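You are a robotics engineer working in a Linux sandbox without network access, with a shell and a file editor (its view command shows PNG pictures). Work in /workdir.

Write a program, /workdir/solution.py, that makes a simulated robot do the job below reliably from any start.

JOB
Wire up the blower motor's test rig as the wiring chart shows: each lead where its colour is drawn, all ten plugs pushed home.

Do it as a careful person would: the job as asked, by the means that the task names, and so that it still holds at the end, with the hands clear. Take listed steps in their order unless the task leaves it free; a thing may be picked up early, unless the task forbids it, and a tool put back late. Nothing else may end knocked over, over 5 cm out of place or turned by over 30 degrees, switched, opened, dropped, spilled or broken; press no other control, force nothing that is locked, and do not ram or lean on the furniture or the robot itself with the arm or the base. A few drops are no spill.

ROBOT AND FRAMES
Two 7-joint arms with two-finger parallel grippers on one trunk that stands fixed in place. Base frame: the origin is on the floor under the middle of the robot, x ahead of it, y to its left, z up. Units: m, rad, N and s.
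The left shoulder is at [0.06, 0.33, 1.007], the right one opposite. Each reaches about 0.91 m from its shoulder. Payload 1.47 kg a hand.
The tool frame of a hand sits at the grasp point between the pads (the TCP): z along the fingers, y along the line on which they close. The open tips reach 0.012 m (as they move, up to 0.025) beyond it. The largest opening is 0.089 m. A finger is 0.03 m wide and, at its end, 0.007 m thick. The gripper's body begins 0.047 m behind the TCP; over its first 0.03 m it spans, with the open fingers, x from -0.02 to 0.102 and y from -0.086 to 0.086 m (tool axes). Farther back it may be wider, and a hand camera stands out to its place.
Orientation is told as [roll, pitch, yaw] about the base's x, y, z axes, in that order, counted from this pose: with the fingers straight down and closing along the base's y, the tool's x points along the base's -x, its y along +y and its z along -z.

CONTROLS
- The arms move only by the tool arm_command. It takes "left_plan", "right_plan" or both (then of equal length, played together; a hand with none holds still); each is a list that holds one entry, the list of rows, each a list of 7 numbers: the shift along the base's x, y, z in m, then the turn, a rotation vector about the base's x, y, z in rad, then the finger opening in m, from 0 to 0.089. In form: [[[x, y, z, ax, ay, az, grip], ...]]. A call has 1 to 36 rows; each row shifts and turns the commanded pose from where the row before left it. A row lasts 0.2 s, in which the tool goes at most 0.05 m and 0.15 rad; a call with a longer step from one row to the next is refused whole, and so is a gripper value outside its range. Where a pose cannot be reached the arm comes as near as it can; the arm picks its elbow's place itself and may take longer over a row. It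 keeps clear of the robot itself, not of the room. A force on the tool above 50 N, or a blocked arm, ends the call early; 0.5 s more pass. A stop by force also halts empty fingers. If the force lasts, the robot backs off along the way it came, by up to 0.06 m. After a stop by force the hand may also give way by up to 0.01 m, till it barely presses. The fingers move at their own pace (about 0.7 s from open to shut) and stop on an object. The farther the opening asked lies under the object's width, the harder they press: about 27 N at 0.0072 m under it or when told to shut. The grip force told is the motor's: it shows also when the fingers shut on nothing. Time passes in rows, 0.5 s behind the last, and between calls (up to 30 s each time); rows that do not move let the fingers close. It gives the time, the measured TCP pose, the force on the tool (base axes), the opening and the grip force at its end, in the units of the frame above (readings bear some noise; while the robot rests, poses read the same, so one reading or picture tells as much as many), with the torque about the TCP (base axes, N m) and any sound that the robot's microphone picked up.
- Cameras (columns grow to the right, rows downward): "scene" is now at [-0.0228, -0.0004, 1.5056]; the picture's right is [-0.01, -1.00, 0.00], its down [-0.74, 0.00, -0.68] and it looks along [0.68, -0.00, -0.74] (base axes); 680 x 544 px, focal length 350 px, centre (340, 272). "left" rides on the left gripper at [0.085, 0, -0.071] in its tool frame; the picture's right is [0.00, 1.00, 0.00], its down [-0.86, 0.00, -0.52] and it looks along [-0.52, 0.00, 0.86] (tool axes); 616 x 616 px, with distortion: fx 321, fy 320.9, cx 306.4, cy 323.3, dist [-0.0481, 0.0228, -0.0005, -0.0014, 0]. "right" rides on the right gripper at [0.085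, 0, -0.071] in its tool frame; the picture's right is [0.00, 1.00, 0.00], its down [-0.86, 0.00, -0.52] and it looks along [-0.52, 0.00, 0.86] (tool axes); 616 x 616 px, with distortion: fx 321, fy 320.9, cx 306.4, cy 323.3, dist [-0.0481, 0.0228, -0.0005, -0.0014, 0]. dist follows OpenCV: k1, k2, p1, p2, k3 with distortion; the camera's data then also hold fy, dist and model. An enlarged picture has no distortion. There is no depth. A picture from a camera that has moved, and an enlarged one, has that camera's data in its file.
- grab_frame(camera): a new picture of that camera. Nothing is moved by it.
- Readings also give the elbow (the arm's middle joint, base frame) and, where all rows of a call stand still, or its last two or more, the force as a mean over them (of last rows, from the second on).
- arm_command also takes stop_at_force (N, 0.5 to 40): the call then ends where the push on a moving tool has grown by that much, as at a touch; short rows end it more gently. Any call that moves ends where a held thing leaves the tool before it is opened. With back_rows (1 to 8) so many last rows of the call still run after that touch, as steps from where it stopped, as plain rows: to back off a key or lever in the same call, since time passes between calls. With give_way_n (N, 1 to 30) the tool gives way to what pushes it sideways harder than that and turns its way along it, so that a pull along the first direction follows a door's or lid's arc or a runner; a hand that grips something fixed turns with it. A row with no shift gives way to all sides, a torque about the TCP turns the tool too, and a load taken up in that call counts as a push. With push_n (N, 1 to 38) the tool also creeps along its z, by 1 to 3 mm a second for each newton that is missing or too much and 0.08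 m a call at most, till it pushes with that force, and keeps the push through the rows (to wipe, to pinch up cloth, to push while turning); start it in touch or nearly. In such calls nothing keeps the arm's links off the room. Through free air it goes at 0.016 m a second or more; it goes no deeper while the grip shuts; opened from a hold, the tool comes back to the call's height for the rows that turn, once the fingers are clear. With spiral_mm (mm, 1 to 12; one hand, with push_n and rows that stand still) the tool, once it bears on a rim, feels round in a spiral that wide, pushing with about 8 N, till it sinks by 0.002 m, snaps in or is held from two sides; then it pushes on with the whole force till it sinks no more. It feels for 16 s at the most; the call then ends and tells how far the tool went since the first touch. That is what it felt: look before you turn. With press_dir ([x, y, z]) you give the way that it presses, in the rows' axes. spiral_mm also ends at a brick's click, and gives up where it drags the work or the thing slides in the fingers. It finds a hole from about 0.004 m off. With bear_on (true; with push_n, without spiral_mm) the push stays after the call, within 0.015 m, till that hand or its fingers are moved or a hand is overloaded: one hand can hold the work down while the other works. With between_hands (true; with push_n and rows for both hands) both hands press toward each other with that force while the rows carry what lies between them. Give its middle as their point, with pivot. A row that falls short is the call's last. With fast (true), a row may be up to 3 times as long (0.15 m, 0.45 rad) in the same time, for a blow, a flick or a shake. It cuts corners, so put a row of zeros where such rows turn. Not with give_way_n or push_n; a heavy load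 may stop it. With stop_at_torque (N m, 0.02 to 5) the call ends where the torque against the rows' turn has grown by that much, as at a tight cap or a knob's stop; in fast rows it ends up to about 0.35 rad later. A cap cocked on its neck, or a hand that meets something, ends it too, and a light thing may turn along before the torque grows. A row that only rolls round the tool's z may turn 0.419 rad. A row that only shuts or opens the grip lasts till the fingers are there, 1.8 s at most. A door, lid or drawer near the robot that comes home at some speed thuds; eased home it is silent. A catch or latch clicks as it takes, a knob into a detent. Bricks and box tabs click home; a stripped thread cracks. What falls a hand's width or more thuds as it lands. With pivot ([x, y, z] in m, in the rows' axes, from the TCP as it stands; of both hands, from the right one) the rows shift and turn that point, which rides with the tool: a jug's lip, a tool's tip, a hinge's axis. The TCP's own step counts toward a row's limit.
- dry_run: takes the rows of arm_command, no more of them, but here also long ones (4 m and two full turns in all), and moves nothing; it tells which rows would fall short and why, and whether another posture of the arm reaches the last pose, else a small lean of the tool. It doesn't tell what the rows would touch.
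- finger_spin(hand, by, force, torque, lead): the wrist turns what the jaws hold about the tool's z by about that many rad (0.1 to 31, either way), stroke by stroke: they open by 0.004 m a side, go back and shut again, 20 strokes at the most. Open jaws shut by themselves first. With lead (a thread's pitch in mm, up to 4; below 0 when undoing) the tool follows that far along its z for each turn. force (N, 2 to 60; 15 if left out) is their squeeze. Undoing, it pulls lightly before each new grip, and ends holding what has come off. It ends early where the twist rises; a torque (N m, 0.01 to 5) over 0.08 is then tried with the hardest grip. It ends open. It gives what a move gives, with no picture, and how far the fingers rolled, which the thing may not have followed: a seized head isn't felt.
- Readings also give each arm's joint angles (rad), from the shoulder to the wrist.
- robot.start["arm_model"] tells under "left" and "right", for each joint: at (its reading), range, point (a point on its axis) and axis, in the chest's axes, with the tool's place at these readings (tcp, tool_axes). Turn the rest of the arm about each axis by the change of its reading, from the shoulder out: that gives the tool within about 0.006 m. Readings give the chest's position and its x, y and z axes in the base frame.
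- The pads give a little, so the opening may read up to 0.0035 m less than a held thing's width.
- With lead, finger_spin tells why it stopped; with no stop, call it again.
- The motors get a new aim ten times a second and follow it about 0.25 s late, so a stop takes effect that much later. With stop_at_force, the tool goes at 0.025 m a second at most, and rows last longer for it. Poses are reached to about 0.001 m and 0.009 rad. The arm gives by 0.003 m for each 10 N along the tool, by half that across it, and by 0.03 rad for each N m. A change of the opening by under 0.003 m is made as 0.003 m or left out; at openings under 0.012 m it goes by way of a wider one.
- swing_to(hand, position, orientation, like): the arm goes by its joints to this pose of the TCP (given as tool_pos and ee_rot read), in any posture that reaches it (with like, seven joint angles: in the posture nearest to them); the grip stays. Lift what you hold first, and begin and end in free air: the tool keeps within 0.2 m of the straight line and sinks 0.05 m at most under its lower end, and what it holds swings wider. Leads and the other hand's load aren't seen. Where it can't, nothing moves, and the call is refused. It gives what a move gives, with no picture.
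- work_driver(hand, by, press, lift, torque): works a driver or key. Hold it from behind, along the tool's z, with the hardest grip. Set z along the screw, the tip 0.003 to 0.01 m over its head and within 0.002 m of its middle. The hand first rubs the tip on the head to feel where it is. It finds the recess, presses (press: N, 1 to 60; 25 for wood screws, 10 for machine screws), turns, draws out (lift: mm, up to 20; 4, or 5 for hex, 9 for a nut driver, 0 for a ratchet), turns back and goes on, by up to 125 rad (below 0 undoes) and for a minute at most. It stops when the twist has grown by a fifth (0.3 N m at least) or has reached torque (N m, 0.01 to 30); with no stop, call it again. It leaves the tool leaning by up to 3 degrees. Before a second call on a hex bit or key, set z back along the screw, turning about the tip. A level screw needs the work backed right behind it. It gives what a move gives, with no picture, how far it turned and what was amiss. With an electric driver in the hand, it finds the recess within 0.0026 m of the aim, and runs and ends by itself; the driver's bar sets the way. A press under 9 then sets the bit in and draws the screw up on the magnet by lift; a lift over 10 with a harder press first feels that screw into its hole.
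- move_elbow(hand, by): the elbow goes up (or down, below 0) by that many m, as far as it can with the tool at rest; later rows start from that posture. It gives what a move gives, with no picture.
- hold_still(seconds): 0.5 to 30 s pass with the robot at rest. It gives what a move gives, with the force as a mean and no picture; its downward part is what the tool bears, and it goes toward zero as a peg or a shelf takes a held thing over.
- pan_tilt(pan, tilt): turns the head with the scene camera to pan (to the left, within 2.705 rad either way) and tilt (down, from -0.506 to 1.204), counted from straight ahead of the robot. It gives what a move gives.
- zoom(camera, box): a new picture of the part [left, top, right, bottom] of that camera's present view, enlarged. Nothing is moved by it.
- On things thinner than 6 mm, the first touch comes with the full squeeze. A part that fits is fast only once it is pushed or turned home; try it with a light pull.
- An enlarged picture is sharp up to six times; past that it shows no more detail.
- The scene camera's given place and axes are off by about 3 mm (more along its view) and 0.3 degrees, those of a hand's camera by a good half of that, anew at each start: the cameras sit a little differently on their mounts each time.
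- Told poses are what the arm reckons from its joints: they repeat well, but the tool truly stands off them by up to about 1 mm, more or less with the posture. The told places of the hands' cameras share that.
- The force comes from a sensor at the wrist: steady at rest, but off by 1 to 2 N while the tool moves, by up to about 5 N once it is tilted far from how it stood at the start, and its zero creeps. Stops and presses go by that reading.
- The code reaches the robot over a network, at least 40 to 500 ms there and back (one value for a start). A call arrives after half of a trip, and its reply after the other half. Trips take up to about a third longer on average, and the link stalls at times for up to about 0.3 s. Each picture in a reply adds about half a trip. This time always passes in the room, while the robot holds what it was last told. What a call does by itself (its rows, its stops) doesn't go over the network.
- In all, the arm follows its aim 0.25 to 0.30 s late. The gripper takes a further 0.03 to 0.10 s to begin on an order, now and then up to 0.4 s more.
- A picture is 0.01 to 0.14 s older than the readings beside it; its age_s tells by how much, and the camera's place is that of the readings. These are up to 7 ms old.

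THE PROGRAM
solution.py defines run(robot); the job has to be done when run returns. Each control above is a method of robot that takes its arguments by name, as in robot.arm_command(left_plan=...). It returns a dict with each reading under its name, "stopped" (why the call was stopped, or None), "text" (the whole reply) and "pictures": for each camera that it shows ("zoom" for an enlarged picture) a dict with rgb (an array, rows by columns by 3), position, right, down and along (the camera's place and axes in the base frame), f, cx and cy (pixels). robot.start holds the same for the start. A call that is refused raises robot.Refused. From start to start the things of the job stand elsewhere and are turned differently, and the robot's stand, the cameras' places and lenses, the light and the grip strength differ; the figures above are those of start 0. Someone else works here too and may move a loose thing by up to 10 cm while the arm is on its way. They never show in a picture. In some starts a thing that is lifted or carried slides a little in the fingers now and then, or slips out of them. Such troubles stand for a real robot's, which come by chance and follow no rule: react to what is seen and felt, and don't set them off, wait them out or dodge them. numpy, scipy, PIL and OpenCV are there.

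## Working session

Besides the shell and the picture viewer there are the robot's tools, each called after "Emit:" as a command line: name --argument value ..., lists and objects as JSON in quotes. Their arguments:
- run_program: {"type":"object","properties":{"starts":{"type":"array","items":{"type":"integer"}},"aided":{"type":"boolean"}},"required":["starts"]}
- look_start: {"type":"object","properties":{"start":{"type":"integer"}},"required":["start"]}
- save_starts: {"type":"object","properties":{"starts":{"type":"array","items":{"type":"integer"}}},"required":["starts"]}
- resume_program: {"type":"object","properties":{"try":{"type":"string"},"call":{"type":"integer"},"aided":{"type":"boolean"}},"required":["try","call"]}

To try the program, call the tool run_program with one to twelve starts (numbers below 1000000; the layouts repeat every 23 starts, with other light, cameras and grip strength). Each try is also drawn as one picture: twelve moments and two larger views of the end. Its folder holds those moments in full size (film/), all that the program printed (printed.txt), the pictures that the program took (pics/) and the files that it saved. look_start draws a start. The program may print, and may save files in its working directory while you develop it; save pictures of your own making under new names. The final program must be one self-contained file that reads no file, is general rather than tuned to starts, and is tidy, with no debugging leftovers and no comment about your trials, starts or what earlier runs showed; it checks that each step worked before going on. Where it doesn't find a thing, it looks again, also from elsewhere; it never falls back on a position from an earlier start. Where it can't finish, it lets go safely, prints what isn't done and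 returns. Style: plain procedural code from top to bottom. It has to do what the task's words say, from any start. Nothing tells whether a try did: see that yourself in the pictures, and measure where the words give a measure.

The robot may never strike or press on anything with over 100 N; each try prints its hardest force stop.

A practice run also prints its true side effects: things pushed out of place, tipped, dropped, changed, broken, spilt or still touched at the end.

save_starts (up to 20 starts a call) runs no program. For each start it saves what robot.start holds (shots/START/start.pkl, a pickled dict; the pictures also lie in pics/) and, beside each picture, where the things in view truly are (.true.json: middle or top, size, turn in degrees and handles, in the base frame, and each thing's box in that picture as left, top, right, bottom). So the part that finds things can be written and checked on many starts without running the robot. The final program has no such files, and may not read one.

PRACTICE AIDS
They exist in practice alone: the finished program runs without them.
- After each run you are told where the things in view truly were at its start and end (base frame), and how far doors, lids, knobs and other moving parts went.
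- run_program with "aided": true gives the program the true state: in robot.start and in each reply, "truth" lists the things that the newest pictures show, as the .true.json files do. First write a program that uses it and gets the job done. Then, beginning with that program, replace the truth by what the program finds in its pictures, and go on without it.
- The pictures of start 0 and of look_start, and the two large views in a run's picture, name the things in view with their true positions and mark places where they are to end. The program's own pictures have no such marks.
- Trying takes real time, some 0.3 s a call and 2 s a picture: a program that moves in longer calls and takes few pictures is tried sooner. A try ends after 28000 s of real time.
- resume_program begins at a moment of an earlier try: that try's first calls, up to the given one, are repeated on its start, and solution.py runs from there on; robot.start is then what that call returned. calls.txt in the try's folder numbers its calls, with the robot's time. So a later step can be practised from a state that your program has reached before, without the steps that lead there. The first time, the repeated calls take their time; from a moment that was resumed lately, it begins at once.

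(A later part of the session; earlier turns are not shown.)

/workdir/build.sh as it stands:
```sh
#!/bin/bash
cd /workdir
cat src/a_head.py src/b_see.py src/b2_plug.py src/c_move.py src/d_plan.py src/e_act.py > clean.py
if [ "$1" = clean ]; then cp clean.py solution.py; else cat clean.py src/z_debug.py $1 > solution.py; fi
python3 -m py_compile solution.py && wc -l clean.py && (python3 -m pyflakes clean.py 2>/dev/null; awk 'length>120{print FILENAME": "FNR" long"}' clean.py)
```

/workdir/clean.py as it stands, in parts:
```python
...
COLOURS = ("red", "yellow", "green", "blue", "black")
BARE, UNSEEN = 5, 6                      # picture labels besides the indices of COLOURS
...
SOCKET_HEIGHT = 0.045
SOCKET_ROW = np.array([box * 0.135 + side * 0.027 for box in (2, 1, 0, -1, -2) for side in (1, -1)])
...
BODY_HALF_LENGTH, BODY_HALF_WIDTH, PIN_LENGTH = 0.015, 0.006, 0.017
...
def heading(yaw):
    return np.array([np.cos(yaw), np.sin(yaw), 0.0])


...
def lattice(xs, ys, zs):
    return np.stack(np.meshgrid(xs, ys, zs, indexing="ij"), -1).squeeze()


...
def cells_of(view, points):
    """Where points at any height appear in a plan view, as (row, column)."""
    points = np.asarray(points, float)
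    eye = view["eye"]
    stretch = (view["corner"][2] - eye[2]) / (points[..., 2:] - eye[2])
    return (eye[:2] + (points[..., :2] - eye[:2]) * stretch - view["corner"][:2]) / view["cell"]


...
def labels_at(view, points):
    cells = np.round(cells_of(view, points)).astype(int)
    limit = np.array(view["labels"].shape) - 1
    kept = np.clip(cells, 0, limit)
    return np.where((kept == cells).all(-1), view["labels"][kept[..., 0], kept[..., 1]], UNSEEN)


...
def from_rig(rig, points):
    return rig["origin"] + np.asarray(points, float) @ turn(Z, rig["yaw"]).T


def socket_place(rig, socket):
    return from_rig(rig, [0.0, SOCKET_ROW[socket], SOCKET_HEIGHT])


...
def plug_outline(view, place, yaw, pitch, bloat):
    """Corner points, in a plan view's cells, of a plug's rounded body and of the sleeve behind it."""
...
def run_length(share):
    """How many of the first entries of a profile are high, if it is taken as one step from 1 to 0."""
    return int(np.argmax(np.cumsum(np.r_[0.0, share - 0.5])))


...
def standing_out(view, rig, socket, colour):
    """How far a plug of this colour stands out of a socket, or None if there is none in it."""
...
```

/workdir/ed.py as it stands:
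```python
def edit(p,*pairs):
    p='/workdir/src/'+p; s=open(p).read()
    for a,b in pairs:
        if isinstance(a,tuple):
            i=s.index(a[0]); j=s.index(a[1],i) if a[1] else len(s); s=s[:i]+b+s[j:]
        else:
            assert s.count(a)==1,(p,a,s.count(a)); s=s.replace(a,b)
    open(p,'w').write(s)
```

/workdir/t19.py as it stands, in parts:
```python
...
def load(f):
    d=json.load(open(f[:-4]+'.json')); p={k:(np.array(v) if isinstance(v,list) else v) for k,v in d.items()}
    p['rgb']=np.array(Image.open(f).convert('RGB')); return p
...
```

```bash
cd /workdir; cat src/e_act.py; cat src/z_debug.py
```

```text
# ---------------------------------------------------------------- taking, shifting and seating a plug

def close_views(job, grip, middle):
    """Three views of the place of a grip. The hand ends straight over it."""
    hand, (place, axes) = grip["hand"], drawn_back(grip["pose"], 0.10)
    steps = [turn(Z, grip["yaw"]) @ [ahead, side, 0.0] for ahead in (0.05, 0.0) for side in (0.06, -0.06)]
    aside = min(((place + step, axes) for step in steps),
                key=lambda pose: hits_rig(job, hand, pose, 0.03) + max(stretch(hand, pose), 0.69))
    views = []
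    for poses in (way_in(job, grip)[:-1] + [aside], [(place, axes)], [drawn_back(grip["pose"], 0.065)]):
        move(job, hand, poses, grip["opening"])
        views.append(hand_view(job, hand, middle))
    return views


def let_go(job, hand, opening=0.024):
    set_grip(job, hand, opening)
    move(job, hand, [drawn_back(pose_of(job, hand), 0.07)], opening)


def take(job, grip, width):
    """Comes down on a grip and shuts the fingers; True if they hold a thing of that width, flat or on its edge."""
    hand, pose, opening = grip["hand"], grip["pose"], grip["opening"]
    if Rotation.from_matrix(pose_of(job, hand)[1] @ pose[1].T).magnitude() > 30 * DEG:
        move(job, hand, [drawn_back(pose_of(job, hand), 0.035), *way_in(job, grip)], opening)
    if move(job, hand, [drawn_back(pose, 0.065)], opening):
        if not (move(job, hand, [drawn_back(pose, 0.012)], opening, guard=4.0)
                and move(job, hand, [pose], opening, step=0.002, guard=4.0)):
            move(job, hand, [drawn_back(pose_of(job, hand), 0.001)], opening)
        there = length(pose_of(job, hand)[0] - pose[0]) < 0.007 - grip["floor"] / 2
        if there and width - 0.0035 < set_grip(job, hand, 0.0) < 1.5 * width:
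            return True
    let_go(job, hand, opening)
    return False


def holds(job, hand):
    return job["now"][hand + "_finger_gap"] > 0.0015


def put_down(job, hand):
    """Lowers what the hand holds onto the bench, away from the boxes, and lets go."""
    rig = job["rig"][hand]
    place, axes = pose_of(job, hand)
    if holds(job, hand):
        x, y, height = to_rig(rig, place)
        move(job, hand, [(from_rig(rig, [min(x, CARRY_LANE - 0.015), y, height]), axes)], 0.0, guard=GUARD)
        low = np.r_[pose_of(job, hand)[0][:2], rig["bench"] + FINGER_REACH + 0.006]
        move(job, hand, [(low, axes)], 0.0, guard=GUARD)
    let_go(job, hand)


def shift(job, clutter, grip, thing, plug):
    """Moves a plug, held by itself or by its cable, to where it can be gripped squarely; True if that was done."""
    hand, poses = grip["hand"], shift_poses(job, clutter, grip, thing, plug)
    if poses is None or not take(job, grip, 2 * (CABLE_RADIUS if "behind" in thing else BODY_HALF_WIDTH)):
        return False
    if move(job, hand, poses[:2], 0.0, guard=GUARD):
        move(job, hand, poses[2:], 0.0, guard=GUARD)
        let_go(job, hand, grip["opening"])
        return True
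    put_down(job, hand)
    return False


def check_hold(job, hand, colour, expected):
    """The hold as the hand's camera shows it now, or None if the picture doesn't tell."""
    return measure_hold(zoom(job, hand, HOLD_WINDOW), colour, expected)


def feed(job, hand, hold, socket):
    """Feeds the pin into a socket in short steps until it snaps home. Gives way to side forces; wiggles if it jams."""
    entry, axis = socket_place(job["rig"][hand], socket), heading(job["rig"][hand]["yaw"])
    tip = hold["offset"] + hold["turn"][0] * (BODY_HALF_LENGTH + PIN_LENGTH)
    rest = call(job, "hold_still", seconds=0.6)
    heard, wiggles, way = len(job["sounds"]), list(WIGGLE), None
    for _ in range(40):
        place, axes = pose_of(job, hand)
        force, torque = (np.subtract(job["now"][hand + name], rest[hand + name])
                         for name in ("_contact_force", "_ft_torque"))
        inside = (place + axes @ tip - entry) @ turn(Z, job["rig"][hand]["yaw"])
        depth, push = inside[0], -force @ axis
        if "snap" in job["sounds"][heard:]:
            job["seated"].add(socket)
            job["aims"][hand].append(np.clip(inside[1:], -0.0025, 0.0025))
            play(job, hand, [[*map(float, force * COMPLIANCE), 0.0, 0.0, 0.0, 0.0]])
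            return "home"
        if not holds(job, hand) or (push > 14.0 and depth < 0.004):
            return "missed"
        if depth > PIN_LENGTH + 0.005 or (push > 23.0 and not wiggles):
            break
        lever = entry + axis * max(depth, 0.0) / 2 - place
        sideways = force + axis * push
        step = np.clip(sideways * COMPLIANCE, -0.0015, 0.0015)
        if push > 23.0:
            way = way or (1.0 if sideways[2] > 0 else -1.0)
            rise, veer = wiggles.pop(0)
            spin = way * rise * np.cross(axis, Z) + veer * Z
        else:
            moment = torque - np.cross(lever, force)
            moment -= axis * (moment @ axis)
            spin = np.clip(0.12 * np.sign(moment) * np.maximum(np.abs(moment) - 0.03, 0.0), -0.02, 0.02)
            step += axis * (0.0025 if length(sideways) < 4.0 else 0.0008)
        play(job, hand, [[*map(float, step - np.cross(spin, lever)), *map(float, spin), 0.0]] + [[0.0] * 7] * 2)
    return "stuck"


def draw_out(job, hand, hold, socket, roll):
    """Draws the pin straight back until it is free of the socket. The first move also takes the load off the arm."""
    axis, free = heading(job["rig"][hand]["yaw"]), socket_pose(job, hand, hold, socket, roll, 0.006)[0]
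    for _ in range(2):
        place, axes = pose_of(job, hand)
        move(job, hand, [(place + axis * ((free - place) @ axis), axes)], 0.0, step=0.004)


def insert(job, hand, hold, socket, roll, searched):
    """Tries the held plug in a socket, at each of the searched spots round the aim; True once it is home."""
    if hits_rig(job, hand, socket_pose(job, hand, hold, socket, roll, -PIN_LENGTH + 0.002), 0.012):
        return False
    for aside in np.mean(job["aims"][hand], 0) + searched:
        if not move(job, hand, [socket_pose(job, hand, hold, socket, roll, 0.004, aside)], 0.0, guard=GUARD):
            return False
        outcome = feed(job, hand, hold, socket)
        if outcome == "home":
            return True
        draw_out(job, hand, hold, socket, roll)
        job["in doubt"] |= not holds(job, hand)
        if outcome == "stuck" or not holds(job, hand):
            return False
    return False


def seat(job, grip, plug, goal):
    """Takes a plug from the bench and pushes it home in a socket; True if it snapped in."""
    hand, colour, socket, roll = grip["hand"], plug["colour"], goal["socket"], grip["roll"]
    if not take(job, grip, 2 * BODY_HALF_WIDTH):
        return False
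    place, axes = pose_of(job, hand)
    expected = dict(grip["hold"], offset=axes.T @ (plug["place"] - place) * [1, 0, 1])
    lifted = move(job, hand, [drawn_back((place, axes), 0.02)], 0.0, guard=GUARD)
    hold = check_hold(job, hand, colour, expected) or expected
    poses, over = [drawn_back((place, axes), 0.06), *route(job, hand, plug, hold, goal)], CARRY_HEIGHT - SOCKET_HEIGHT
    for searched in (SEARCH[:1], SEARCH):
        if not (lifted and holds(job, hand) and move(job, hand, poses, 0.0, guard=GUARD)):
            break
        hold = check_hold(job, hand, colour, expected) or hold
        if not move(job, hand, [socket_pose(job, hand, hold, socket, roll, 0.025, (0.0, over))], 0.0, guard=GUARD):
            break
        if insert(job, hand, hold, socket, roll, searched):
            let_go(job, hand)
            return True
        poses = [socket_pose(job, hand, hold, socket, roll, 0.05, (0.0, over))]
    put_down(job, hand)
    return False


# ---------------------------------------------------------------- checking the sockets

def standing_out(view, rig, socket, colour):
    """How far a plug of this colour stands out of a socket, or None if there is none in it."""
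    own, gaps, size = COLOURS.index(colour), np.arange(-0.004, PIN_LENGTH + 0.002, 0.001), len(view["labels"])
    covered = [view["labels"][paint(plug_outline(view, socket_place(rig, socket) - (gap + BODY_HALF_LENGTH)
                                                 * heading(rig["yaw"]), rig["yaw"], 0.0, 0.0), 0, size) > 0]
               for gap in gaps]
    best = np.argmax([(labels == own).sum() - 2 * (labels == BARE).sum() for labels in covered])
    return gaps[best] if (covered[best] == own).sum() > 0.6 * max((covered[best] != UNSEEN).sum(), 300) else None


def push_home(job, hand, socket, gap):
    """Grips a plug that stands out of its socket and pushes it in."""
    roll = socket_roll(job, hand, USUAL_HOLD, socket)
    pose = socket_pose(job, hand, USUAL_HOLD, socket, roll, gap - PIN_LENGTH)
    grip = {"hand": hand, "pose": pose, "opening": 0.022, "yaw": 0.0, "floor": DEEP}
    if take(job, grip, 2 * BODY_HALF_WIDTH):
        feed(job, hand, USUAL_HOLD, socket)
        let_go(job, hand)


def check_sockets(job):
    """Looks at all sockets from above, keeps as seated only the plugs that are home, and pushes in the others."""
    job["sounds"], job["in doubt"] = "", False
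    for hand in HANDS:
        rig, gaps = job["rig"][hand], {}
        for socket in range(len(SOCKET_ROW)):
            place = socket_place(rig, socket)
            if SIDE[hand] * place[1] > 0:
                pose = (place + [-0.07, SIDE[hand] * 0.04, 0.12], attitude(SIDE[hand] * 90 * DEG))
                move(job, hand, [pose], 0.024)
                gaps[socket] = standing_out(hand_view(job, hand, place), rig, socket, job["chart"][socket])
        usual = np.median([0.0] + [gap for gap in gaps.values() if gap is not None and gap < 0.004])
        job["seated"] -= set(gaps)
        job["seated"] |= {socket for socket, gap in gaps.items() if gap is not None and gap < usual + 0.004}
        for socket, gap in gaps.items():
            if gap is not None and socket not in job["seated"]:
                push_home(job, hand, socket, gap - usual)
        park(job, hand)


# ---------------------------------------------------------------- the job

def find_plugs(job, view, colour):
    """The loose plugs of a lead; a guess stands in for one that doesn't show."""
    wanted = len(open_sockets(job, colour))
    plugs = sorted((plug for plug in loose_plugs(view) if plug["colour"] == colour), key=lambda plug: -plug["area"])
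    if len(plugs) < wanted:
        known = [socket_place(job["rig"]["scene"], socket) for socket in job["seated"]
                 if job["chart"][socket] == colour] + [plug["place"] for plug in plugs]
        plugs += filter(None, [cable_end(view, colour, known[0] if known else None)])
    return plugs[:wanted]


def ways_at(job, view, clutter, colour):
    """The ways to go on with a lead: a hand seats a plug, or shifts it by itself or by its cable.

    Their rank puts a half-wired lead first, then those that lie under no loose lead, and seating before shifting.
    """
    sockets = open_sockets(job, colour)
    loose = [other for other in COLOURS if other != colour and len(open_sockets(job, other)) > 1]
    load = sum(covers(view, other, colour) for other in loose)
    for hand in HANDS:
        goal = best_goal(job, clutter, hand, colour)
        for plug in find_plugs(job, view, colour):
            way = {"hand": hand, "plug": plug, "thing": plug, "goal": None}
            cost = drawbacks(job, clutter, colour, sockets, plug["place"][None], plug["yaw"])[0]
            cost += 0.0 if "area" in plug else 0.05
            if goal is not None:
                yield dict(way, goal=goal, rank=(len(sockets), load, cost + goal["cost"]))
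            for thing in (plug, *cable_spots(view, plug)[1::4]):
                yield dict(way, thing=thing, rank=(len(sockets), load, 1.0 + cost + thing.get("behind", 0.0)
                                                   - 0.05 * SIDE[hand] * thing["place"][1]))


def same_way(way, other):
    return (way["hand"] == other["hand"] and (way["goal"] is None) == (other["goal"] is None)
            and length(way["thing"]["place"] - other["thing"]["place"]) < 0.015)


def approach(job, view, clutter, colours, failed):
    """The best way at one of these leads for which there is a grip and which has not failed before, or None."""
    ways = [way for colour in colours for way in ways_at(job, view, clutter, colour)
            if not any(same_way(way, other) for other in failed[colour])]
    for way in sorted(ways, key=lambda way: way["rank"]):
        grip = (seating_grip(job, way["hand"], way["plug"], way["goal"]) if way["goal"]
                else shifting_grip(job, way["hand"], way["thing"]))
        if grip is not None:
            return dict(way, grip=grip)
    return None


def work_on(job, view, clutter, way):
    """Looks closely, chooses the grip anew, and seats or shifts the plug; True if that worked."""
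    hand, plug, thing = way["hand"], way["plug"], way["thing"]
    views = close_views(job, way["grip"], thing["place"])
    cloud = lead_cloud(views)
    things = [refine_spot(cloud, spot) for spot in cable_spots(view, plug)
              if abs(spot["behind"] - thing.get("behind", 0.0)) < 0.07]
    if thing is plug:
        plug = refine_plug(views, plug)
        if plug is None:
            return False
        things.insert(0, plug)
    if way["goal"]:
        grip = seating_grip(job, hand, plug, way["goal"], cloud)
        return grip is not None and seat(job, grip, plug, way["goal"])
    for thing in filter(None, things):
        grip = shifting_grip(job, hand, thing, cloud)
        if grip is not None:
            return shift(job, clutter, grip, thing, plug)
    return False


def wire_leads(job):
    """Works on the leads until all plugs are seated, or no way at them is left."""
    goes, failed = dict.fromkeys(COLOURS, 14), {colour: [] for colour in COLOURS}
    while True:
        if job["in doubt"] or "pop" in job["sounds"]:
            check_sockets(job)
        colours = [colour for colour in COLOURS if open_sockets(job, colour) and goes[colour]]
        if not colours:
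            return
        view = bench_view(job)
        clutter = bench_cloud(view, job["rig"]["scene"], [job["chart"][socket] for socket in job["seated"]
                                                          if not open_sockets(job, job["chart"][socket])])
        way = approach(job, view, clutter, colours, failed)
        if way is None:
            return
        colour = way["plug"]["colour"]
        goes[colour] -= 1
        failed[colour] = [] if work_on(job, view, clutter, way) else failed[colour] + [way]
        park(job, way["hand"])


def run(robot):
    job = {"robot": robot, "now": dict(robot.start), "sounds": "", "rig": {}, "seated": set(), "in doubt": False,
           "aims": {hand: [np.zeros(2)] for hand in HANDS},
           "bias": {camera: np.zeros(3) for camera in ("scene", *HANDS)}}
    for hand in HANDS:
        if not swing(job, hand):
            park(job, hand)
    if not (survey(job) and calibrate(job)):
        print("Not done: the rig or its chart was not found, so nothing is wired.")
        return
    for _ in range(3):
        wire_leads(job)
        check_sockets(job)
        if len(job["seated"]) == len(SOCKET_ROW):
            break
    missing = [f"{colour} plug in socket {socket + 1}" for socket, colour in enumerate(job["chart"])
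               if socket not in job["seated"]]
    print("Not done: " + ", ".join(missing) if missing else "All ten plugs are home.")


# ======== debugging wrapper (development only)
import pickle as _pk, functools as _ft, time as _time, traceback as _tb
np.set_printoptions(precision=1, suppress=True, linewidth=200)
_LOG = open('log.txt', 'w', buffering=1); _J = {}; _N = [0]; _EV = []
def _log(*a):
    print(f"[{_J['job']['now'].get('clock',0):6.1f} c{_N[0]}]" if _J else '', *a, file=_LOG)
def _true(colour, near):
    T = [t for t in (_J['job']['now'].get('truth') or []) if t['name'] == colour + ' plug']
    if not T: return None
    t = min(T, key=lambda t: np.linalg.norm(np.array(t['centre']) - near))
    if np.linalg.norm(np.array(t['centre']) - near) > 0.06: return None
    R = plug_axes((t['yaw'] + 90) * DEG, (t['tilt'] - 90) * DEG)
    return np.array(t['centre']) - R[:, 0] * 0.0085, wrap((t['yaw'] + 90) * DEG), (t['tilt'] - 90) * DEG
def _plug(p):
    if p is None: return 'None'
    s = f"{p['colour']} {p['place']*1e3} yaw {p['yaw']/DEG:.0f} pitch {p['pitch']/DEG:.0f}"
    if 'seen' in p: s += f" seen {p['seen']:.2f} bare {p['bare']:.2f}"
    t = _true(p['colour'], p['place'])
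    if t and 'behind' not in p: s += f" ERR {(p['place']-t[0])*1e3} {wrap(p['yaw']-t[1])/DEG:.0f} {(p['pitch']-t[2])/DEG:.0f}"
    return s
def _grip(g):
    if not g: return 'None'
    e = Rotation.from_matrix(g['pose'][1] @ np.diag([-1., 1, -1])).as_euler('xyz') / DEG
    return f"{g['hand']} {g['pose'][0]*1e3} rpy {e} op {g['opening']*1e3:.0f} fl {g['floor']*1e3:.0f} off {g['hold']['offset'][::2]*1e3} roll {g.get('roll',0)/DEG:.0f}"
def _wrap(name, before=None, after=None):
    f = globals()[name]
    @_ft.wraps(f)
    def g(*a, **k):
        if before: before(*a, **k)
        r = f(*a, **k)
        if after: after(r, *a, **k)
        return r
    globals()[name] = g
def _ev(s): _EV.append(s); _log('EVENT', s)
def _call(r, job, control, **k):
    _J['job'] = job
    h = 'left' if 'left_plan' in k else 'right' if 'right_plan' in k else k.get('hand')
    if r.get('stopped') or r.get('heard'):
        _log('   !', control, (r.get('stopped') or '').replace('stopped in ','')[:52], r.get('heard'), h and (np.array(r[h+'_tool_pos'])*1e3, r[h+'_contact_force'], r[h+'_finger_gap']))
    if _J.get('feed') and h:
        hold, socket, colour = _J['feed']; p, R = pose_of(job, h)
        tip = p + R @ (hold['offset'] + hold['turn'][0] * 0.032) - socket_place(job['rig'][h], socket)
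        t = _true(colour, p)
        _log('      f', tip*1e3, 'F', np.array(r[h+'_contact_force']), 'T', r[h+'_ft_torque'], t and f"true d{t[0][0]*1e3+32-690:.1f} p{t[2]/DEG:.0f} y{t[1]/DEG:.0f} off{R.T@(t[0]-p)*1e3}")
_wrap('call', after=_call)
class _Robot:
    def __init__(s, r): s.r = r; s.start = r.start; s.Refused = r.Refused
    def __getattr__(s, n):
        def f(**k):
            _N[0] += 1
            return getattr(s.r, n)(**k)
        return f
def _cal(r, job):
    for c in ('left', 'right', 'scene'): _log('rig', c, job['rig'][c]['origin']*1e3, f"yaw {job['rig'][c]['yaw']/DEG:.2f}", 'bias', job['bias'][c]*1e3)
_wrap('calibrate', after=_cal)
_wrap('feel_bench', after=lambda r, job, hand, view, e: _log('felt', hand, f'{r*1e3:.1f} expected {e*1e3:.1f}'))
def _save(name, obj):
    _pk.dump(obj, open(f'{name}_{_N[0]:04d}.pkl', 'wb'))
def _state(job): return {k: v for k, v in job.items() if k not in ('robot', 'now', 'scene')} | {'now': {k: v for k, v in job['now'].items() if k != 'pictures'}}
def _app(job, view, clutter, colours, failed):
    _save('job', _state(job) | {'view': {k: v for k, v in view.items() if k != 'tint'}})
    _J['c0'] = _N[0]; _log('== find', *[c[:3] + '<' + o[:3] for c in colours for o in colours if o != c and covers(view, o, c)], 'x')
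def _app2(r, *a):
    if not r: return _ev('NOWAY')
    g = r['goal']; rig = _J['job']['rig']['scene']
    _log('approach', r['hand'], _plug(r['plug']), '' if 'area' in r['plug'] else 'GUESS', 'behind', round(r['thing'].get('behind', 0)*1e3), 'rank', r['rank'][:2], f"{r['rank'][2]*1e3:.0f}", g and (g['socket'], g['landing'] is not None and from_rig(rig, [*g['landing'], 0])[:2]*1e3, round(g['cost']*1e3)))
_wrap('approach', before=_app, after=_app2)
_wrap('standing_out', after=lambda r, view, rig, socket, colour: (_log('socket', socket, colour, r and round(r*1e3)), _save('sock', {'view': {k: v for k, v in view.items() if k != 'tint'}, 'rig': rig, 'socket': socket, 'colour': colour})))
_wrap('check_sockets', after=lambda r, job: _ev(f"check{len(job['seated'])}"))
_wrap('push_home', after=lambda r, job, hand, socket, gap: _ev(f'push{socket}'))
_wrap('work_on', before=lambda *a: _J.update(n=len(_EV)), after=lambda r, *a: len(_EV) > _J['n'] or _ev('look'))
def _views(r, job, grip, middle):
    _save('views', {'views': [{k: v for k, v in w.items() if k not in ('tint', 'leads', 'plugs')} for w in r], 'grip': grip, 'middle': middle, 'job': _state(job)})
_wrap('close_views', after=_views)
_wrap('refine_plug', after=lambda r, views, plug: (_log('refined', _plug(r)), r is None and _ev('lost')))
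_wrap('seating_grip', after=lambda r, job, hand, plug, goal, views=(): _log('seating_grip', hand, plug['colour'], goal['socket'], _grip(r), 'dry', _J.pop('dry', 0)))
_wrap('shifting_grip', after=lambda r, job, hands, thing, views=(): _log('shifting_grip', round(thing.get('behind', 0)*1e3), _grip(r), 'dry', _J.pop('dry', 0)))
_wrap('shift_poses', after=lambda r, *a: _log('shift to', r and r[-1][0]*1e3, 'dry', _J.pop('dry', 0)))
_wrap('set_grip', after=lambda r, job, hand, grip: grip or _J.update(gap=r))
_wrap('take', before=lambda *a: _J.update(gap=None), after=lambda r, job, grip, width: (_log('take', r, 'gap', _J['gap']), r or _ev('notake')))
_wrap('swing', before=lambda job, hand: np.abs(np.subtract(job['now'][hand+'_joint angles'], WAITING_JOINTS)).max() > 0.3 and _log('   swing', hand, job['now'][hand+'_joint angles']), after=lambda r, *a: r or _ev('REFUSED'))
_wrap('reachable', after=lambda r, job, hand, poses: r or _J.update(dry=_J.get('dry', 0) + 1))
_wrap('shift', after=lambda r, job, view, grip, thing, plug: _ev(('shift' if thing is plug else f"cable{thing['behind']*100:.0f}") + ('' if r else 'FAIL')))
_wrap('seat', after=lambda r, job, grip, plug, goal: _ev(f"{plug['colour'][:3]}{goal['socket']}{grip['hand'][0].upper()}" + ('' if r else 'FAIL')))
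_wrap('move', after=lambda r, job, hand, poses, *a, **k: r or _log('   move short', hand, 'at', pose_of(job, hand)[0]*1e3, 'aim', poses[-1][0]*1e3, job['now'][hand+'_joint angles']))
def _hold(r, picture, colour, hold):
    p, R = picture['tool']; t = _true(colour, p); s = ''
    if t: s = f" true off {R.T@(t[0]-p)*1e3} pitch {t[2]/DEG:.0f}"
    def d(h): return f"{h['offset']*1e3} pitch {np.arcsin((R@h['turn'].T)[2,0])/DEG:.1f}"
    _log('hold', d(hold), '->', r and d(r), s)
    _save('hold', {'picture': picture, 'colour': colour, 'hold': hold, 'true': t})
_wrap('measure_hold', after=_hold)
_wrap('feed', before=lambda job, hand, hold, socket: _J.update(feed=(hold, socket, job['chart'][socket])),
      after=lambda r, *a: (_J.update(feed=None), _log('feed', r), r == 'home' or _ev(r)))
_run = run
def run(robot):
    t0 = _time.time()
    try: _run(_Robot(robot))
    except Exception:
        _log(_tb.format_exc()); raise
    finally: print(' '.join(_EV), f'{_time.time()-t0:.0f}s')
```

```bash
cd /workdir; ls runs/*/sock_*.pkl | wc -l; ls runs/*/sock_*.pkl | cut -d/ -f2 | uniq -c; grep -h "socket [0-9]" runs/015_start0/log.txt | head -20; cat t28.sh; cat t27.py
```

```text
171
      4 009_start1
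      4 009_start15
      4 009_start17
      4 009_start22
      4 009_start4
      4 009_start5
     20 015_start0
     30 015_start15
     10 015_start2
     27 015_start22
     30 015_start4
     30 015_start5
[ 666.2 c444] socket 0 red 1
[ 668.5 c446] socket 1 yellow 1
[ 670.0 c448] socket 2 red 0.0
[ 671.5 c450] socket 3 black 0.0
[ 673.1 c452] socket 4 yellow 2
[ 681.5 c455] socket 5 green None
[ 683.0 c457] socket 6 black 1
[ 684.4 c459] socket 7 blue None
[ 686.8 c461] socket 8 green None
[ 688.2 c463] socket 9 blue 1
[ 988.2 c665] socket 0 red 0.0
[ 989.7 c667] socket 1 yellow 0.0
[ 991.9 c669] socket 2 red 0.0
[ 994.1 c671] socket 3 black -1
[ 996.4 c673] socket 4 yellow 2
[1003.8 c676] socket 5 green 0.0
[1005.2 c678] socket 6 black 0.0
[1006.8 c680] socket 7 blue 2
[1009.0 c682] socket 8 green 0.0
[1010.6 c684] socket 9 blue 2
#!/bin/bash
# compact list: find call, colour, events until next find
awk '/== find/{match($0,/c[0-9]+\]/); printf "\n%s %s:", substr($0,RSTART+1,RLENGTH-2), $NF} /EVENT/{printf " %s",$NF}' runs/$1/log.txt | tr '\n' '|'; echo
# head view RGB + labels: t27.py run:call ...
import t19; from t19 import *
PAL=np.array([(0,0,255),(0,220,255),(0,170,0),(255,80,0),(0,0,0),(200,200,200),(110,110,110)],np.uint8)
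def head_view(pair,job):
    pics=[load(f) for f in pair]
    for p in pics: p['position']=p['position']+job['bias']['scene']
    it=iter(pics); t19.head_picture=lambda job,pts: next(it); return bench_view(job)
def view_of(run,call):
    run='runs/'+run; f=f'{run}/job_{int(call):04d}.pkl'; job=pickle.load(open(f,'rb'))
    P=head_pairs(run); J=sorted(glob.glob(run+'/job_*.pkl'))
    return job,head_view(P[len(P)-len(J)+J.index(f)],job)
if __name__=='__main__':
    rows=[]; lab='-l' in sys.argv
    for a in [b.split(':')[0]+':'+c for b in sys.argv[1:] if b!='-l' for c in b.split(':')[1].split(',')]:
        job,v=view_of(*a.split(':')); s=np.s_[60:360,200:1400]
        im=np.uint8(np.clip(v['tint'][...,::-1]*170,0,255)); L=PAL[v['labels']].copy()
        for p in loose_plugs(v):
            q=cells_of(v,[p['place'],p['place']+0.035*heading(p['yaw'])]).astype(int)[:,::-1]
            cv2.arrowedLine(L if lab else im,tuple(map(int,q[0])),tuple(map(int,q[1])),(255,0,255),1)
        im=im[s][::-1,::-1].copy(); cv2.putText(im,a,(5,22),0,0.8,(0,0,255),2)
        rows.append(im if lab else cv2.resize(im,(800,200),interpolation=cv2.INTER_AREA))
        if lab: rows.append(L[s][::-1,::-1])
    if not lab:
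        if len(rows)%2: rows.append(rows[0]*0)
        rows=[np.hstack(rows[i:i+2]) for i in range(0,len(rows),2)]
    cv2.imwrite('v/a.png',np.vstack(rows))
```

```bash
cd /workdir; cat > t30.py <<'E'
import sys,glob,pickle
from clean import *
PAL=np.array([(0,0,255),(0,220,255),(0,170,0),(255,80,0),(0,0,0),(200,200,200),(110,110,110)],np.uint8)
tiles=[]
F=[f for g in sys.argv[1:] for f in sorted(glob.glob(g))]
for f in F[:60]:
    d=pickle.load(open(f,'rb')); v,rig,s,c=d['view'],d['rig'],d['socket'],d['colour']
    g=standing_out(v,rig,s,c)
    L=PAL[v['labels']].copy()
    p=socket_place(rig,s)-BODY_HALF_LENGTH*heading(rig['yaw'])
    for part in plug_outline(v,p,rig['yaw'],0,0):
        cv2.polylines(L,[cv2.convexHull(np.int32(part[:,::-1]))],True,(255,0,255),1)
    m=cells_of(v,p).astype(int)
    L=np.pad(L,((100,100),(100,100),(0,0)))[m[0]+100-110:m[0]+100+70,m[1]+100-65:m[1]+100+65][::-1,::-1].copy()
    cv2.putText(L,f"{f.split('_start')[1].split('/')[0]}:{s} {g if g is None else round(g*1e3,1)}",(2,14),0,0.5,(255,255,255),1)
    tiles.append(L)
while len(tiles)%10: tiles.append(tiles[0]*0)
cv2.imwrite('v/a.png',np.vstack([np.hstack(tiles[i:i+10]) for i in range(0,len(tiles),10)]))
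E
python3 t30.py 'runs/015_start0/sock*' 'runs/015_start2/sock*' 'runs/015_start5/sock*'
```

```text
(no output)
```

View /workdir/v/a.png

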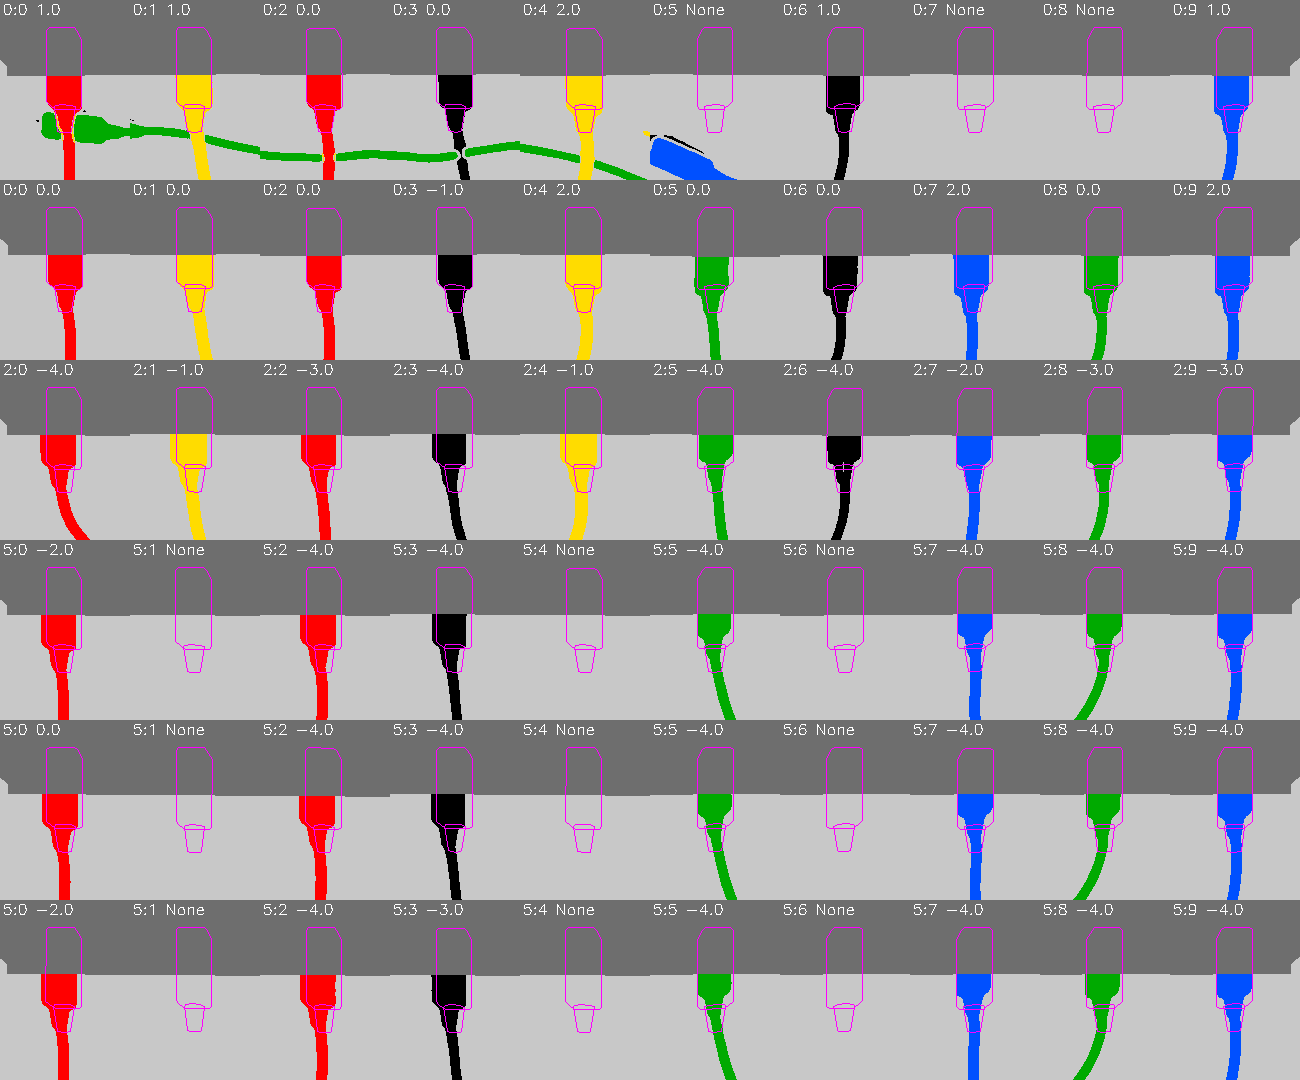

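```bash
cd /workdir; python3 - <<'E'
from ed import edit
edit('e_act.py',(('def standing_out','def push_home'),'''def standing_out(view, rig, socket, colour):
    """How far a plug of this colour stands out of a socket, by where its wide body ends; None if there is none."""
    behind, across = np.arange(0.0, 0.06, 0.0005), SOCKET_ROW[socket] + np.arange(-0.011, 0.011, 0.0005)
    labels = labels_at(view, from_rig(rig, lattice(-behind, across, [SOCKET_HEIGHT])))
    shown = (labels != UNSEEN).all(1)
    widths = (labels[shown] == COLOURS.index(colour)).sum(1) * 0.0005
    if len(widths) < 40 or np.median(widths[:6]) < 0.0105:
        return None
    return behind[shown][run_length(widths[:-1] > 0.82 * np.median(widths[:6]))] - 2 * BODY_HALF_LENGTH


'''))
E
./build.sh; cat > t31.py <<'E'
import sys,glob,pickle
from clean import *
for r in sorted(glob.glob(sys.argv[1])):
    out=[]
    for f in sorted(glob.glob(r+'/sock_*')):
        d=pickle.load(open(f,'rb')); g=standing_out(d['view'],d['rig'],d['socket'],d['colour'])
        out.append(('\n   ' if d['socket']==0 else '')+f"{d['socket']}:{'-' if g is None else round(g*1e3,1)}")
    print(r,*out)
E
python3 t31.py 'runs/015_*'; python3 t31.py 'runs/009_*'
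```

```text
1244 clean.py
runs/015_start0 
   0:2.0 1:1.0 2:1.0 3:1.0 4:2.5 5:- 6:3.0 7:- 8:- 9:3.5 
   0:1.0 1:1.5 2:1.5 3:1.0 4:2.5 5:3.0 6:3.0 7:3.0 8:3.0 9:3.0
runs/015_start15 
   0:-1.0 1:- 2:-0.5 3:-1.0 4:-1.5 5:-3.0 6:-2.5 7:-2.0 8:-1.5 9:-2.0 
   0:-0.5 1:- 2:-1.0 3:-1.5 4:-1.0 5:-2.0 6:-2.5 7:-1.5 8:-2.0 9:-2.0 
   0:-0.5 1:- 2:-1.0 3:-1.0 4:-1.0 5:-2.5 6:-2.5 7:-2.0 8:-2.0 9:-2.0
runs/015_start2 
   0:0.0 1:0.0 2:0.0 3:-0.5 4:0.5 5:-2.0 6:-2.0 7:-1.0 8:-2.0 9:-2.0
runs/015_start22 
   0:-1.5 1:- 2:-0.5 3:0.5 4:- 5:-1.0 7:-2.5 8:- 9:-3.0 
   0:-1.5 1:- 2:-0.5 3:0.0 4:- 5:-1.0 7:-3.0 8:- 9:-3.0 
   0:-2.0 1:- 2:0.0 3:0.0 4:- 5:-1.0 7:-3.0 8:- 9:-2.5
runs/015_start4 
   0:0.0 1:0.5 2:0.0 3:1.5 4:- 5:-1.5 6:-2.0 7:-2.0 8:-2.0 9:-2.0 
   0:0.0 1:0.5 2:-0.5 3:1.5 4:- 5:-1.5 6:-2.0 7:-2.5 8:-2.0 9:-1.5 
   0:-0.5 1:0.0 2:0.0 3:1.5 4:- 5:-1.5 6:-2.0 7:-2.0 8:-2.0 9:-1.5
runs/015_start5 
   0:1.5 1:- 2:0.0 3:0.5 4:- 5:-4.0 6:- 7:-4.5 8:-4.0 9:-3.5 
   0:1.0 1:- 2:-0.5 3:0.5 4:- 5:-4.5 6:- 7:-4.5 8:-4.0 9:-3.5 
   0:0.5 1:- 2:0.0 3:0.0 4:- 5:-4.0 6:- 7:-4.5 8:-3.5 9:-3.5Traceback (most recent call last):
  File "/workdir/t31.py", line 6, in <module>
    d=pickle.load(open(f,'rb')); g=standing_out(d['view'],d['rig'],d['socket'],d['colour'])
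                                                ~^^^^^^^^
KeyError: 'view'
```

```bash
cd /workdir; python3 - <<'E'
from ed import edit
edit('e_act.py',("[gap for gap in gaps.values() if gap is not None and gap < 0.004]","[gap for gap in gaps.values() if gap is not None]"),("gap < usual + 0.004}","gap < usual + 0.0035}"))
E
./build.sh
```

```text
1244 clean.py
```

Emit:
run_program --starts '[0,5,22,4]' --aided true

```text
start 0: the program ran to its end; ended at 901 s after 468 calls; force stops 0; side effects: none; picture: runs/018_start0/film.png
truly, at the start (base frame, m): green test lead middle [0.66, 0.305, 0.723]; green plug middle [0.671, 0.488, 0.726], turned -4.0 degrees; green plug middle [0.647, 0.122, 0.726], turned 176.0 degrees; red test lead middle [0.563, -0.138, 0.723]; red plug middle [0.522, 0.041, 0.726], turned 13.0 degrees; red plug middle [0.604, -0.316, 0.726], turned -167.0 degrees; blue test lead middle [0.639, 0.173, 0.723]; blue plug middle [0.678, 0.352, 0.726], turned -17.0 degrees; blue plug middle [0.612, -0.009, 0.726], turned 173.0 degrees; black test lead middle [0.57, -0.241, 0.723]; black plug middle [0.548, -0.059, 0.726], turned 6.0 degrees; black plug middle [0.593, -0.423, 0.726], turned -173.0 degrees; yellow test lead middle [0.572, 0.251, 0.723]; yellow plug middle [0.555, 0.434, 0.726], turned 5.0 degrees; yellow plug middle [0.589, 0.069, 0.726], turned -175.0 degrees
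truly, at the end (base frame, m): green test lead middle [0.599, -0.122, 0.754]; green plug middle [0.683, -0.017, 0.765], turned -90.0 degrees; green plug middle [0.683, -0.233, 0.765], turned -90.0 degrees; red test lead middle [0.585, 0.244, 0.749]; red plug middle [0.683, 0.172, 0.765], turned -90.0 degrees; red plug middle [0.682, 0.307, 0.765], turned -90.0 degrees; blue test lead middle [0.588, -0.215, 0.745]; blue plug middle [0.683, -0.287, 0.765], turned -90.0 degrees; blue plug middle [0.683, -0.152, 0.765], turned -90.0 degrees; black test lead middle [0.599, 0.013, 0.753]; black plug middle [0.683, -0.098, 0.765], turned -90.0 degrees; black plug middle [0.683, 0.118, 0.765], turned -90.0 degrees; yellow test lead middle [0.6, 0.149, 0.752]; yellow plug middle [0.683, 0.037, 0.765], turned -90.0 degrees; yellow plug middle [0.683, 0.253, 0.765], turned -90.0 degrees
All ten plugs are home.
yel4L yel1L missed missed missed bla3R bla6R red2L red0L blu7R blu9R gre5L gre8R check10 1296s

start 5: the program ran to its end; ended at 829 s after 428 calls; force stops 0; side effects: none; picture: runs/018_start5/film.png
truly, at the start (base frame, m): green test lead middle [0.631, 0.136, 0.723]; green plug middle [0.63, 0.32, 0.726], turned 0.0 degrees; green plug middle [0.633, -0.047, 0.726], turned -180.0 degrees; red test lead middle [0.608, -0.296, 0.723]; red plug middle [0.646, -0.116, 0.726], turned -10.0 degrees; red plug middle [0.576, -0.477, 0.726], turned 176.0 degrees; blue test lead middle [0.599, 0.31, 0.723]; blue plug middle [0.606, 0.493, 0.726], turned -2.0 degrees; blue plug middle [0.595, 0.127, 0.726], turned 178.0 degrees; black test lead middle [0.594, -0.303, 0.724]; black plug middle [0.551, -0.128, 0.726], turned 3.0 degrees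; black plug middle [0.656, -0.475, 0.726], turned -163.0 degrees; yellow test lead middle [0.583, 0.21, 0.724]; yellow plug middle [0.625, 0.387, 0.726], turned -14.0 degrees; yellow plug middle [0.541, 0.031, 0.726], turned 166.0 degrees
truly, at the end (base frame, m): green test lead middle [0.599, -0.123, 0.753]; green plug middle [0.683, -0.017, 0.765], turned -90.0 degrees; green plug middle [0.683, -0.233, 0.765], turned -90.0 degrees; red test lead middle [0.585, 0.245, 0.752]; red plug middle [0.683, 0.307, 0.765], turned -90.0 degrees; red plug middle [0.683, 0.172, 0.765], turned -90.0 degrees; blue test lead middle [0.586, -0.214, 0.748]; blue plug middle [0.683, -0.152, 0.765], turned -90.0 degrees; blue plug middle [0.683, -0.287, 0.765], turned -88.0 degrees; black test lead middle [0.598, 0.012, 0.756]; black plug middle [0.683, 0.118, 0.765], turned -90.0 degrees; black plug middle [0.683, -0.098, 0.765], turned -90.0 degrees; yellow test lead middle [0.599, 0.148, 0.753]; yellow plug middle [0.683, 0.253, 0.765], turned -90.0 degrees; yellow plug middle [0.682, 0.037, 0.765], turned -90.0 degrees
All ten plugs are home.
yel4R yel1L blu7L blu9R gre8R gre5L bla6R bla3L red2R red0L check10 1176s

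start 22: the program ran to its end; ended at 963 s after 481 calls; force stops 0; side effects: none; picture: runs/018_start22/film.png
truly, at the start (base frame, m): green test lead middle [0.589, 0.465, 0.723]; green plug middle [0.526, 0.637, 0.726], turned 19.0 degrees; green plug middle [0.676, 0.304, 0.726], turned -146.0 degrees; red test lead middle [0.634, -0.169, 0.723]; red plug middle [0.654, 0.014, 0.726], turned -6.0 degrees; red plug middle [0.617, -0.351, 0.726], turned 177.0 degrees; blue test lead middle [0.56, 0.352, 0.723]; blue plug middle [0.538, 0.534, 0.726], turned 7.0 degrees; blue plug middle [0.582, 0.17, 0.726], turned -173.0 degrees; black test lead middle [0.598, -0.1, 0.723]; black plug middle [0.552, 0.078, 0.726], turned 14.0 degrees; black plug middle [0.645, -0.277, 0.726], turned -163.0 degrees; yellow test lead middle [0.622, 0.379, 0.724]; yellow plug middle [0.596, 0.56, 0.726], turned 9.0 degrees; yellow plug middle [0.657, 0.199, 0.726], turned -168.0 degrees
truly, at the end (base frame, m): green test lead middle [0.599, -0.023, 0.751]; green plug middle [0.683, 0.083, 0.765], turned -90.0 degrees; red test lead middle [0.605, 0.366, 0.751]; red plug middle [0.684, 0.407, 0.765], turned -90.0 degrees; blue test lead middle [0.587, -0.112, 0.747]; black test lead middle [0.6, 0.113, 0.75]; black plug middle [0.683, 0.218, 0.765], turned -90.0 degrees; black plug middle [0.683, 0.002, 0.765], turned -90.0 degrees; yellow test lead middle [0.599, 0.248, 0.751]; yellow plug middle [0.683, 0.353, 0.765], turned -90.0 degrees; yellow plug middle [0.683, 0.137, 0.765], turned -90.0 degrees
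All ten plugs are home.
bla3L bla6L yel1L yel4L gre5L gre8R missed blu7LFAIL blu7L blu9R red2R red0L check10 1454s

start 4: the program ran to its end; ended at 869 s after 505 calls; force stops 0; side effects: rig red lead a on the floor; rig red lead b on the floor; picture: runs/018_start4/film.png
truly, at the start (base frame, m): green test lead middle [0.622, 0.035, 0.723]; green plug middle [0.636, 0.218, 0.726], turned -4.0 degrees; green plug middle [0.607, -0.148, 0.726], turned 175.0 degrees; red test lead middle [0.64, -0.22, 0.724]; red plug middle [0.663, -0.039, 0.726], turned -10.0 degrees; red plug middle [0.61, -0.401, 0.726], turned 169.0 degrees; blue test lead middle [0.616, 0.207, 0.723]; blue plug middle [0.666, 0.383, 0.726], turned -16.0 degrees; blue plug middle [0.565, 0.031, 0.726], turned 164.0 degrees; black test lead middle [0.64, -0.344, 0.723]; black plug middle [0.667, -0.164, 0.726], turned -18.0 degrees; black plug middle [0.629, -0.526, 0.726], turned 175.0 degrees; yellow test lead middle [0.68, 0.255, 0.723]; yellow plug middle [0.719, 0.435, 0.726], turned -10.0 degrees; yellow plug middle [0.659, 0.073, 0.726], turned -180.0 degrees
truly, at the end (base frame, m): green test lead middle [0.599, -0.223, 0.752]; green plug middle [0.683, -0.117, 0.765], turned -90.0 degrees; green plug middle [0.683, -0.333, 0.765], turned -90.0 degrees; red test lead middle [0.352, -0.411, 0.009]; red plug middle [0.323, -0.276, 0.006], turned 148.0 degrees; red plug middle [0.478, -0.386, 0.007], turned 141.0 degrees; blue test lead middle [0.587, -0.314, 0.746]; blue plug middle [0.683, -0.387, 0.765], turned -90.0 degrees; blue plug middle [0.683, -0.252, 0.765], turned -90.0 degrees; black test lead middle [0.598, -0.088, 0.755]; black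 plug middle [0.683, 0.018, 0.765], turned -90.0 degrees; black plug middle [0.683, -0.198, 0.765], turned -90.0 degrees; yellow test lead middle [0.599, 0.048, 0.752]; yellow plug middle [0.683, 0.153, 0.765], turned -90.0 degrees; yellow plug middle [0.683, -0.063, 0.765], turned -90.0 degrees
Not done: red plug in socket 1, red plug in socket 3
blu7R blu9R gre8R gre5R yel1L missed missed missed missed missed missed yel4L bla6R bla3L shift red2RFAIL NOWAY check8 NOWAY check8 NOWAY check8 1232s
```

```bash
cd /workdir; cp -r src src_v018; ./t28.sh 018_start4; awk '/EVENT bla3L/{f=1} f' runs/018_start4/log.txt | grep -v "      f \|socket" | cut -c1-230 | head -50
```

```text
|35 x: blu7R|70 x: blu9R|106 x: gre8R|142 x: gre5R|180 x: yel1L|217 x: missed missed missed missed missed missed yel4L|314 x: bla6R|353 x: bla3L|391 x: shift|411 x: red2RFAIL|433 x: NOWAY check8|458 x: NOWAY check8|482 x: NOWAY check8
[ 706.4 c387] EVENT bla3L
[ 710.2 c388]    swing left [-2.436, 0.953, 2.075, 2.274, -0.803, 1.494, -2.571]
[ 711.5 c391] == find x
[ 711.5 c391] seating_grip left red 2 None dry 0
[ 711.5 c391] seating_grip right red 2 None dry 0
[ 711.5 c391] seating_grip left red 2 None dry 0
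[ 711.5 c391] seating_grip right red 2 None dry 0
[ 711.5 c392] shifting_grip 0 right [ 616.  -404.5  749. ] rpy [ 11.    0.  -68.7] op 20 fl 1 off [ 3.  23.3] roll 0 dry 0
[ 711.5 c392] approach right red [ 619.1 -400.1  726.1] yaw 111 pitch 0 ERR [-2.1 -1.3  0.1] -1 0  behind 0 rank (2, 0) 1094 None
[ 718.8 c398] refined red [ 622.5 -398.2  726.2] yaw 111 pitch 0 seen 0.87 bare 0.05 ERR [1.3 0.7 0.2] -1 0
[ 718.8 c399] shifting_grip 0 right [ 622.6 -411.   749. ] rpy [ 11.    0.  -68.9] op 20 fl 1 off [12.  23.2] roll 0 dry 0
[ 718.8 c400] shift to [ 547.  -432.5  750. ] dry 0
[ 726.3 c404] take True gap 0.013
[ 735.7 c408] EVENT shift
[ 739.5 c411] == find x
[ 739.5 c411] seating_grip left red 2 None dry 0
[ 739.5 c412] seating_grip right red 2 right [ 510.  -440.7  748.4] rpy [ -0.  -10.   16.1] op 20 fl 1 off [-6.9 23.9] roll 0 dry 0
[ 739.5 c412] approach right red [ 520.5 -437.7  726.1] yaw 16 pitch 0 ERR [-6.1  5.9 -0. ] 5 1  behind 0 rank (2, 0) 8 (2, array([613.6, 302.7]), 0)
[ 745.3 c418] refined red [ 524.8 -438.9  726.2] yaw 16 pitch 0 seen 0.98 bare 0.00 ERR [ 0.   1.3 -1.2] 1 3
[ 745.3 c419] seating_grip right red 2 right [ 514.3 -441.9  748.4] rpy [  0. -10.  16.] op 20 fl 1 off [-6.9 23.8] roll 0 dry 0
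[ 752.8 c423] take True gap 0.0119
[ 754.2 c425] hold [-6.4 -0.  24.2] pitch -0.2 -> [-7.3  1.7 24.3] pitch -0.7  true off [-7.1 -0.2 23.9] pitch -1
[ 766.1 c426]    ! arm_command row 7 (right hand): the force on the tool changed by None (array([ 554.4, -421.1, 1024.2]), [-0.4, -0.2, -3.3], 0.0119)
[ 766.1 c426]    move short right at [ 554.4 -421.1 1024.2] aim [597.2  72.  812.7] [-1.733, 1.199, 2.002, 2.194, -1.258, 1.243, -2.66]
[ 780.8 c430]    ! arm_command  thud, thud (array([ 520.9, -424.2,  812.4]), [0.3, -0.4, 1.1], 0.0241)
[ 780.8 c430] EVENT red2RFAIL
[ 783.0 c433] == find x
[ 783.0 c433] EVENT NOWAY
[ 810.1 c455]    swing right [-2.475, 0.908, 2.08, 2.278, -0.763, 1.454, -2.608]
[ 811.5 c456] EVENT check8
[ 811.5 c458] == find x
[ 811.5 c458] EVENT NOWAY
[ 839.6 c480] EVENT check8
[ 839.6 c482] == find x
[ 839.6 c482] EVENT NOWAY
[ 867.4 c504]    swing right [-2.382, 1.023, 2.07, 2.262, -0.853, 1.552, -2.531]
[ 868.7 c505] EVENT check8
```

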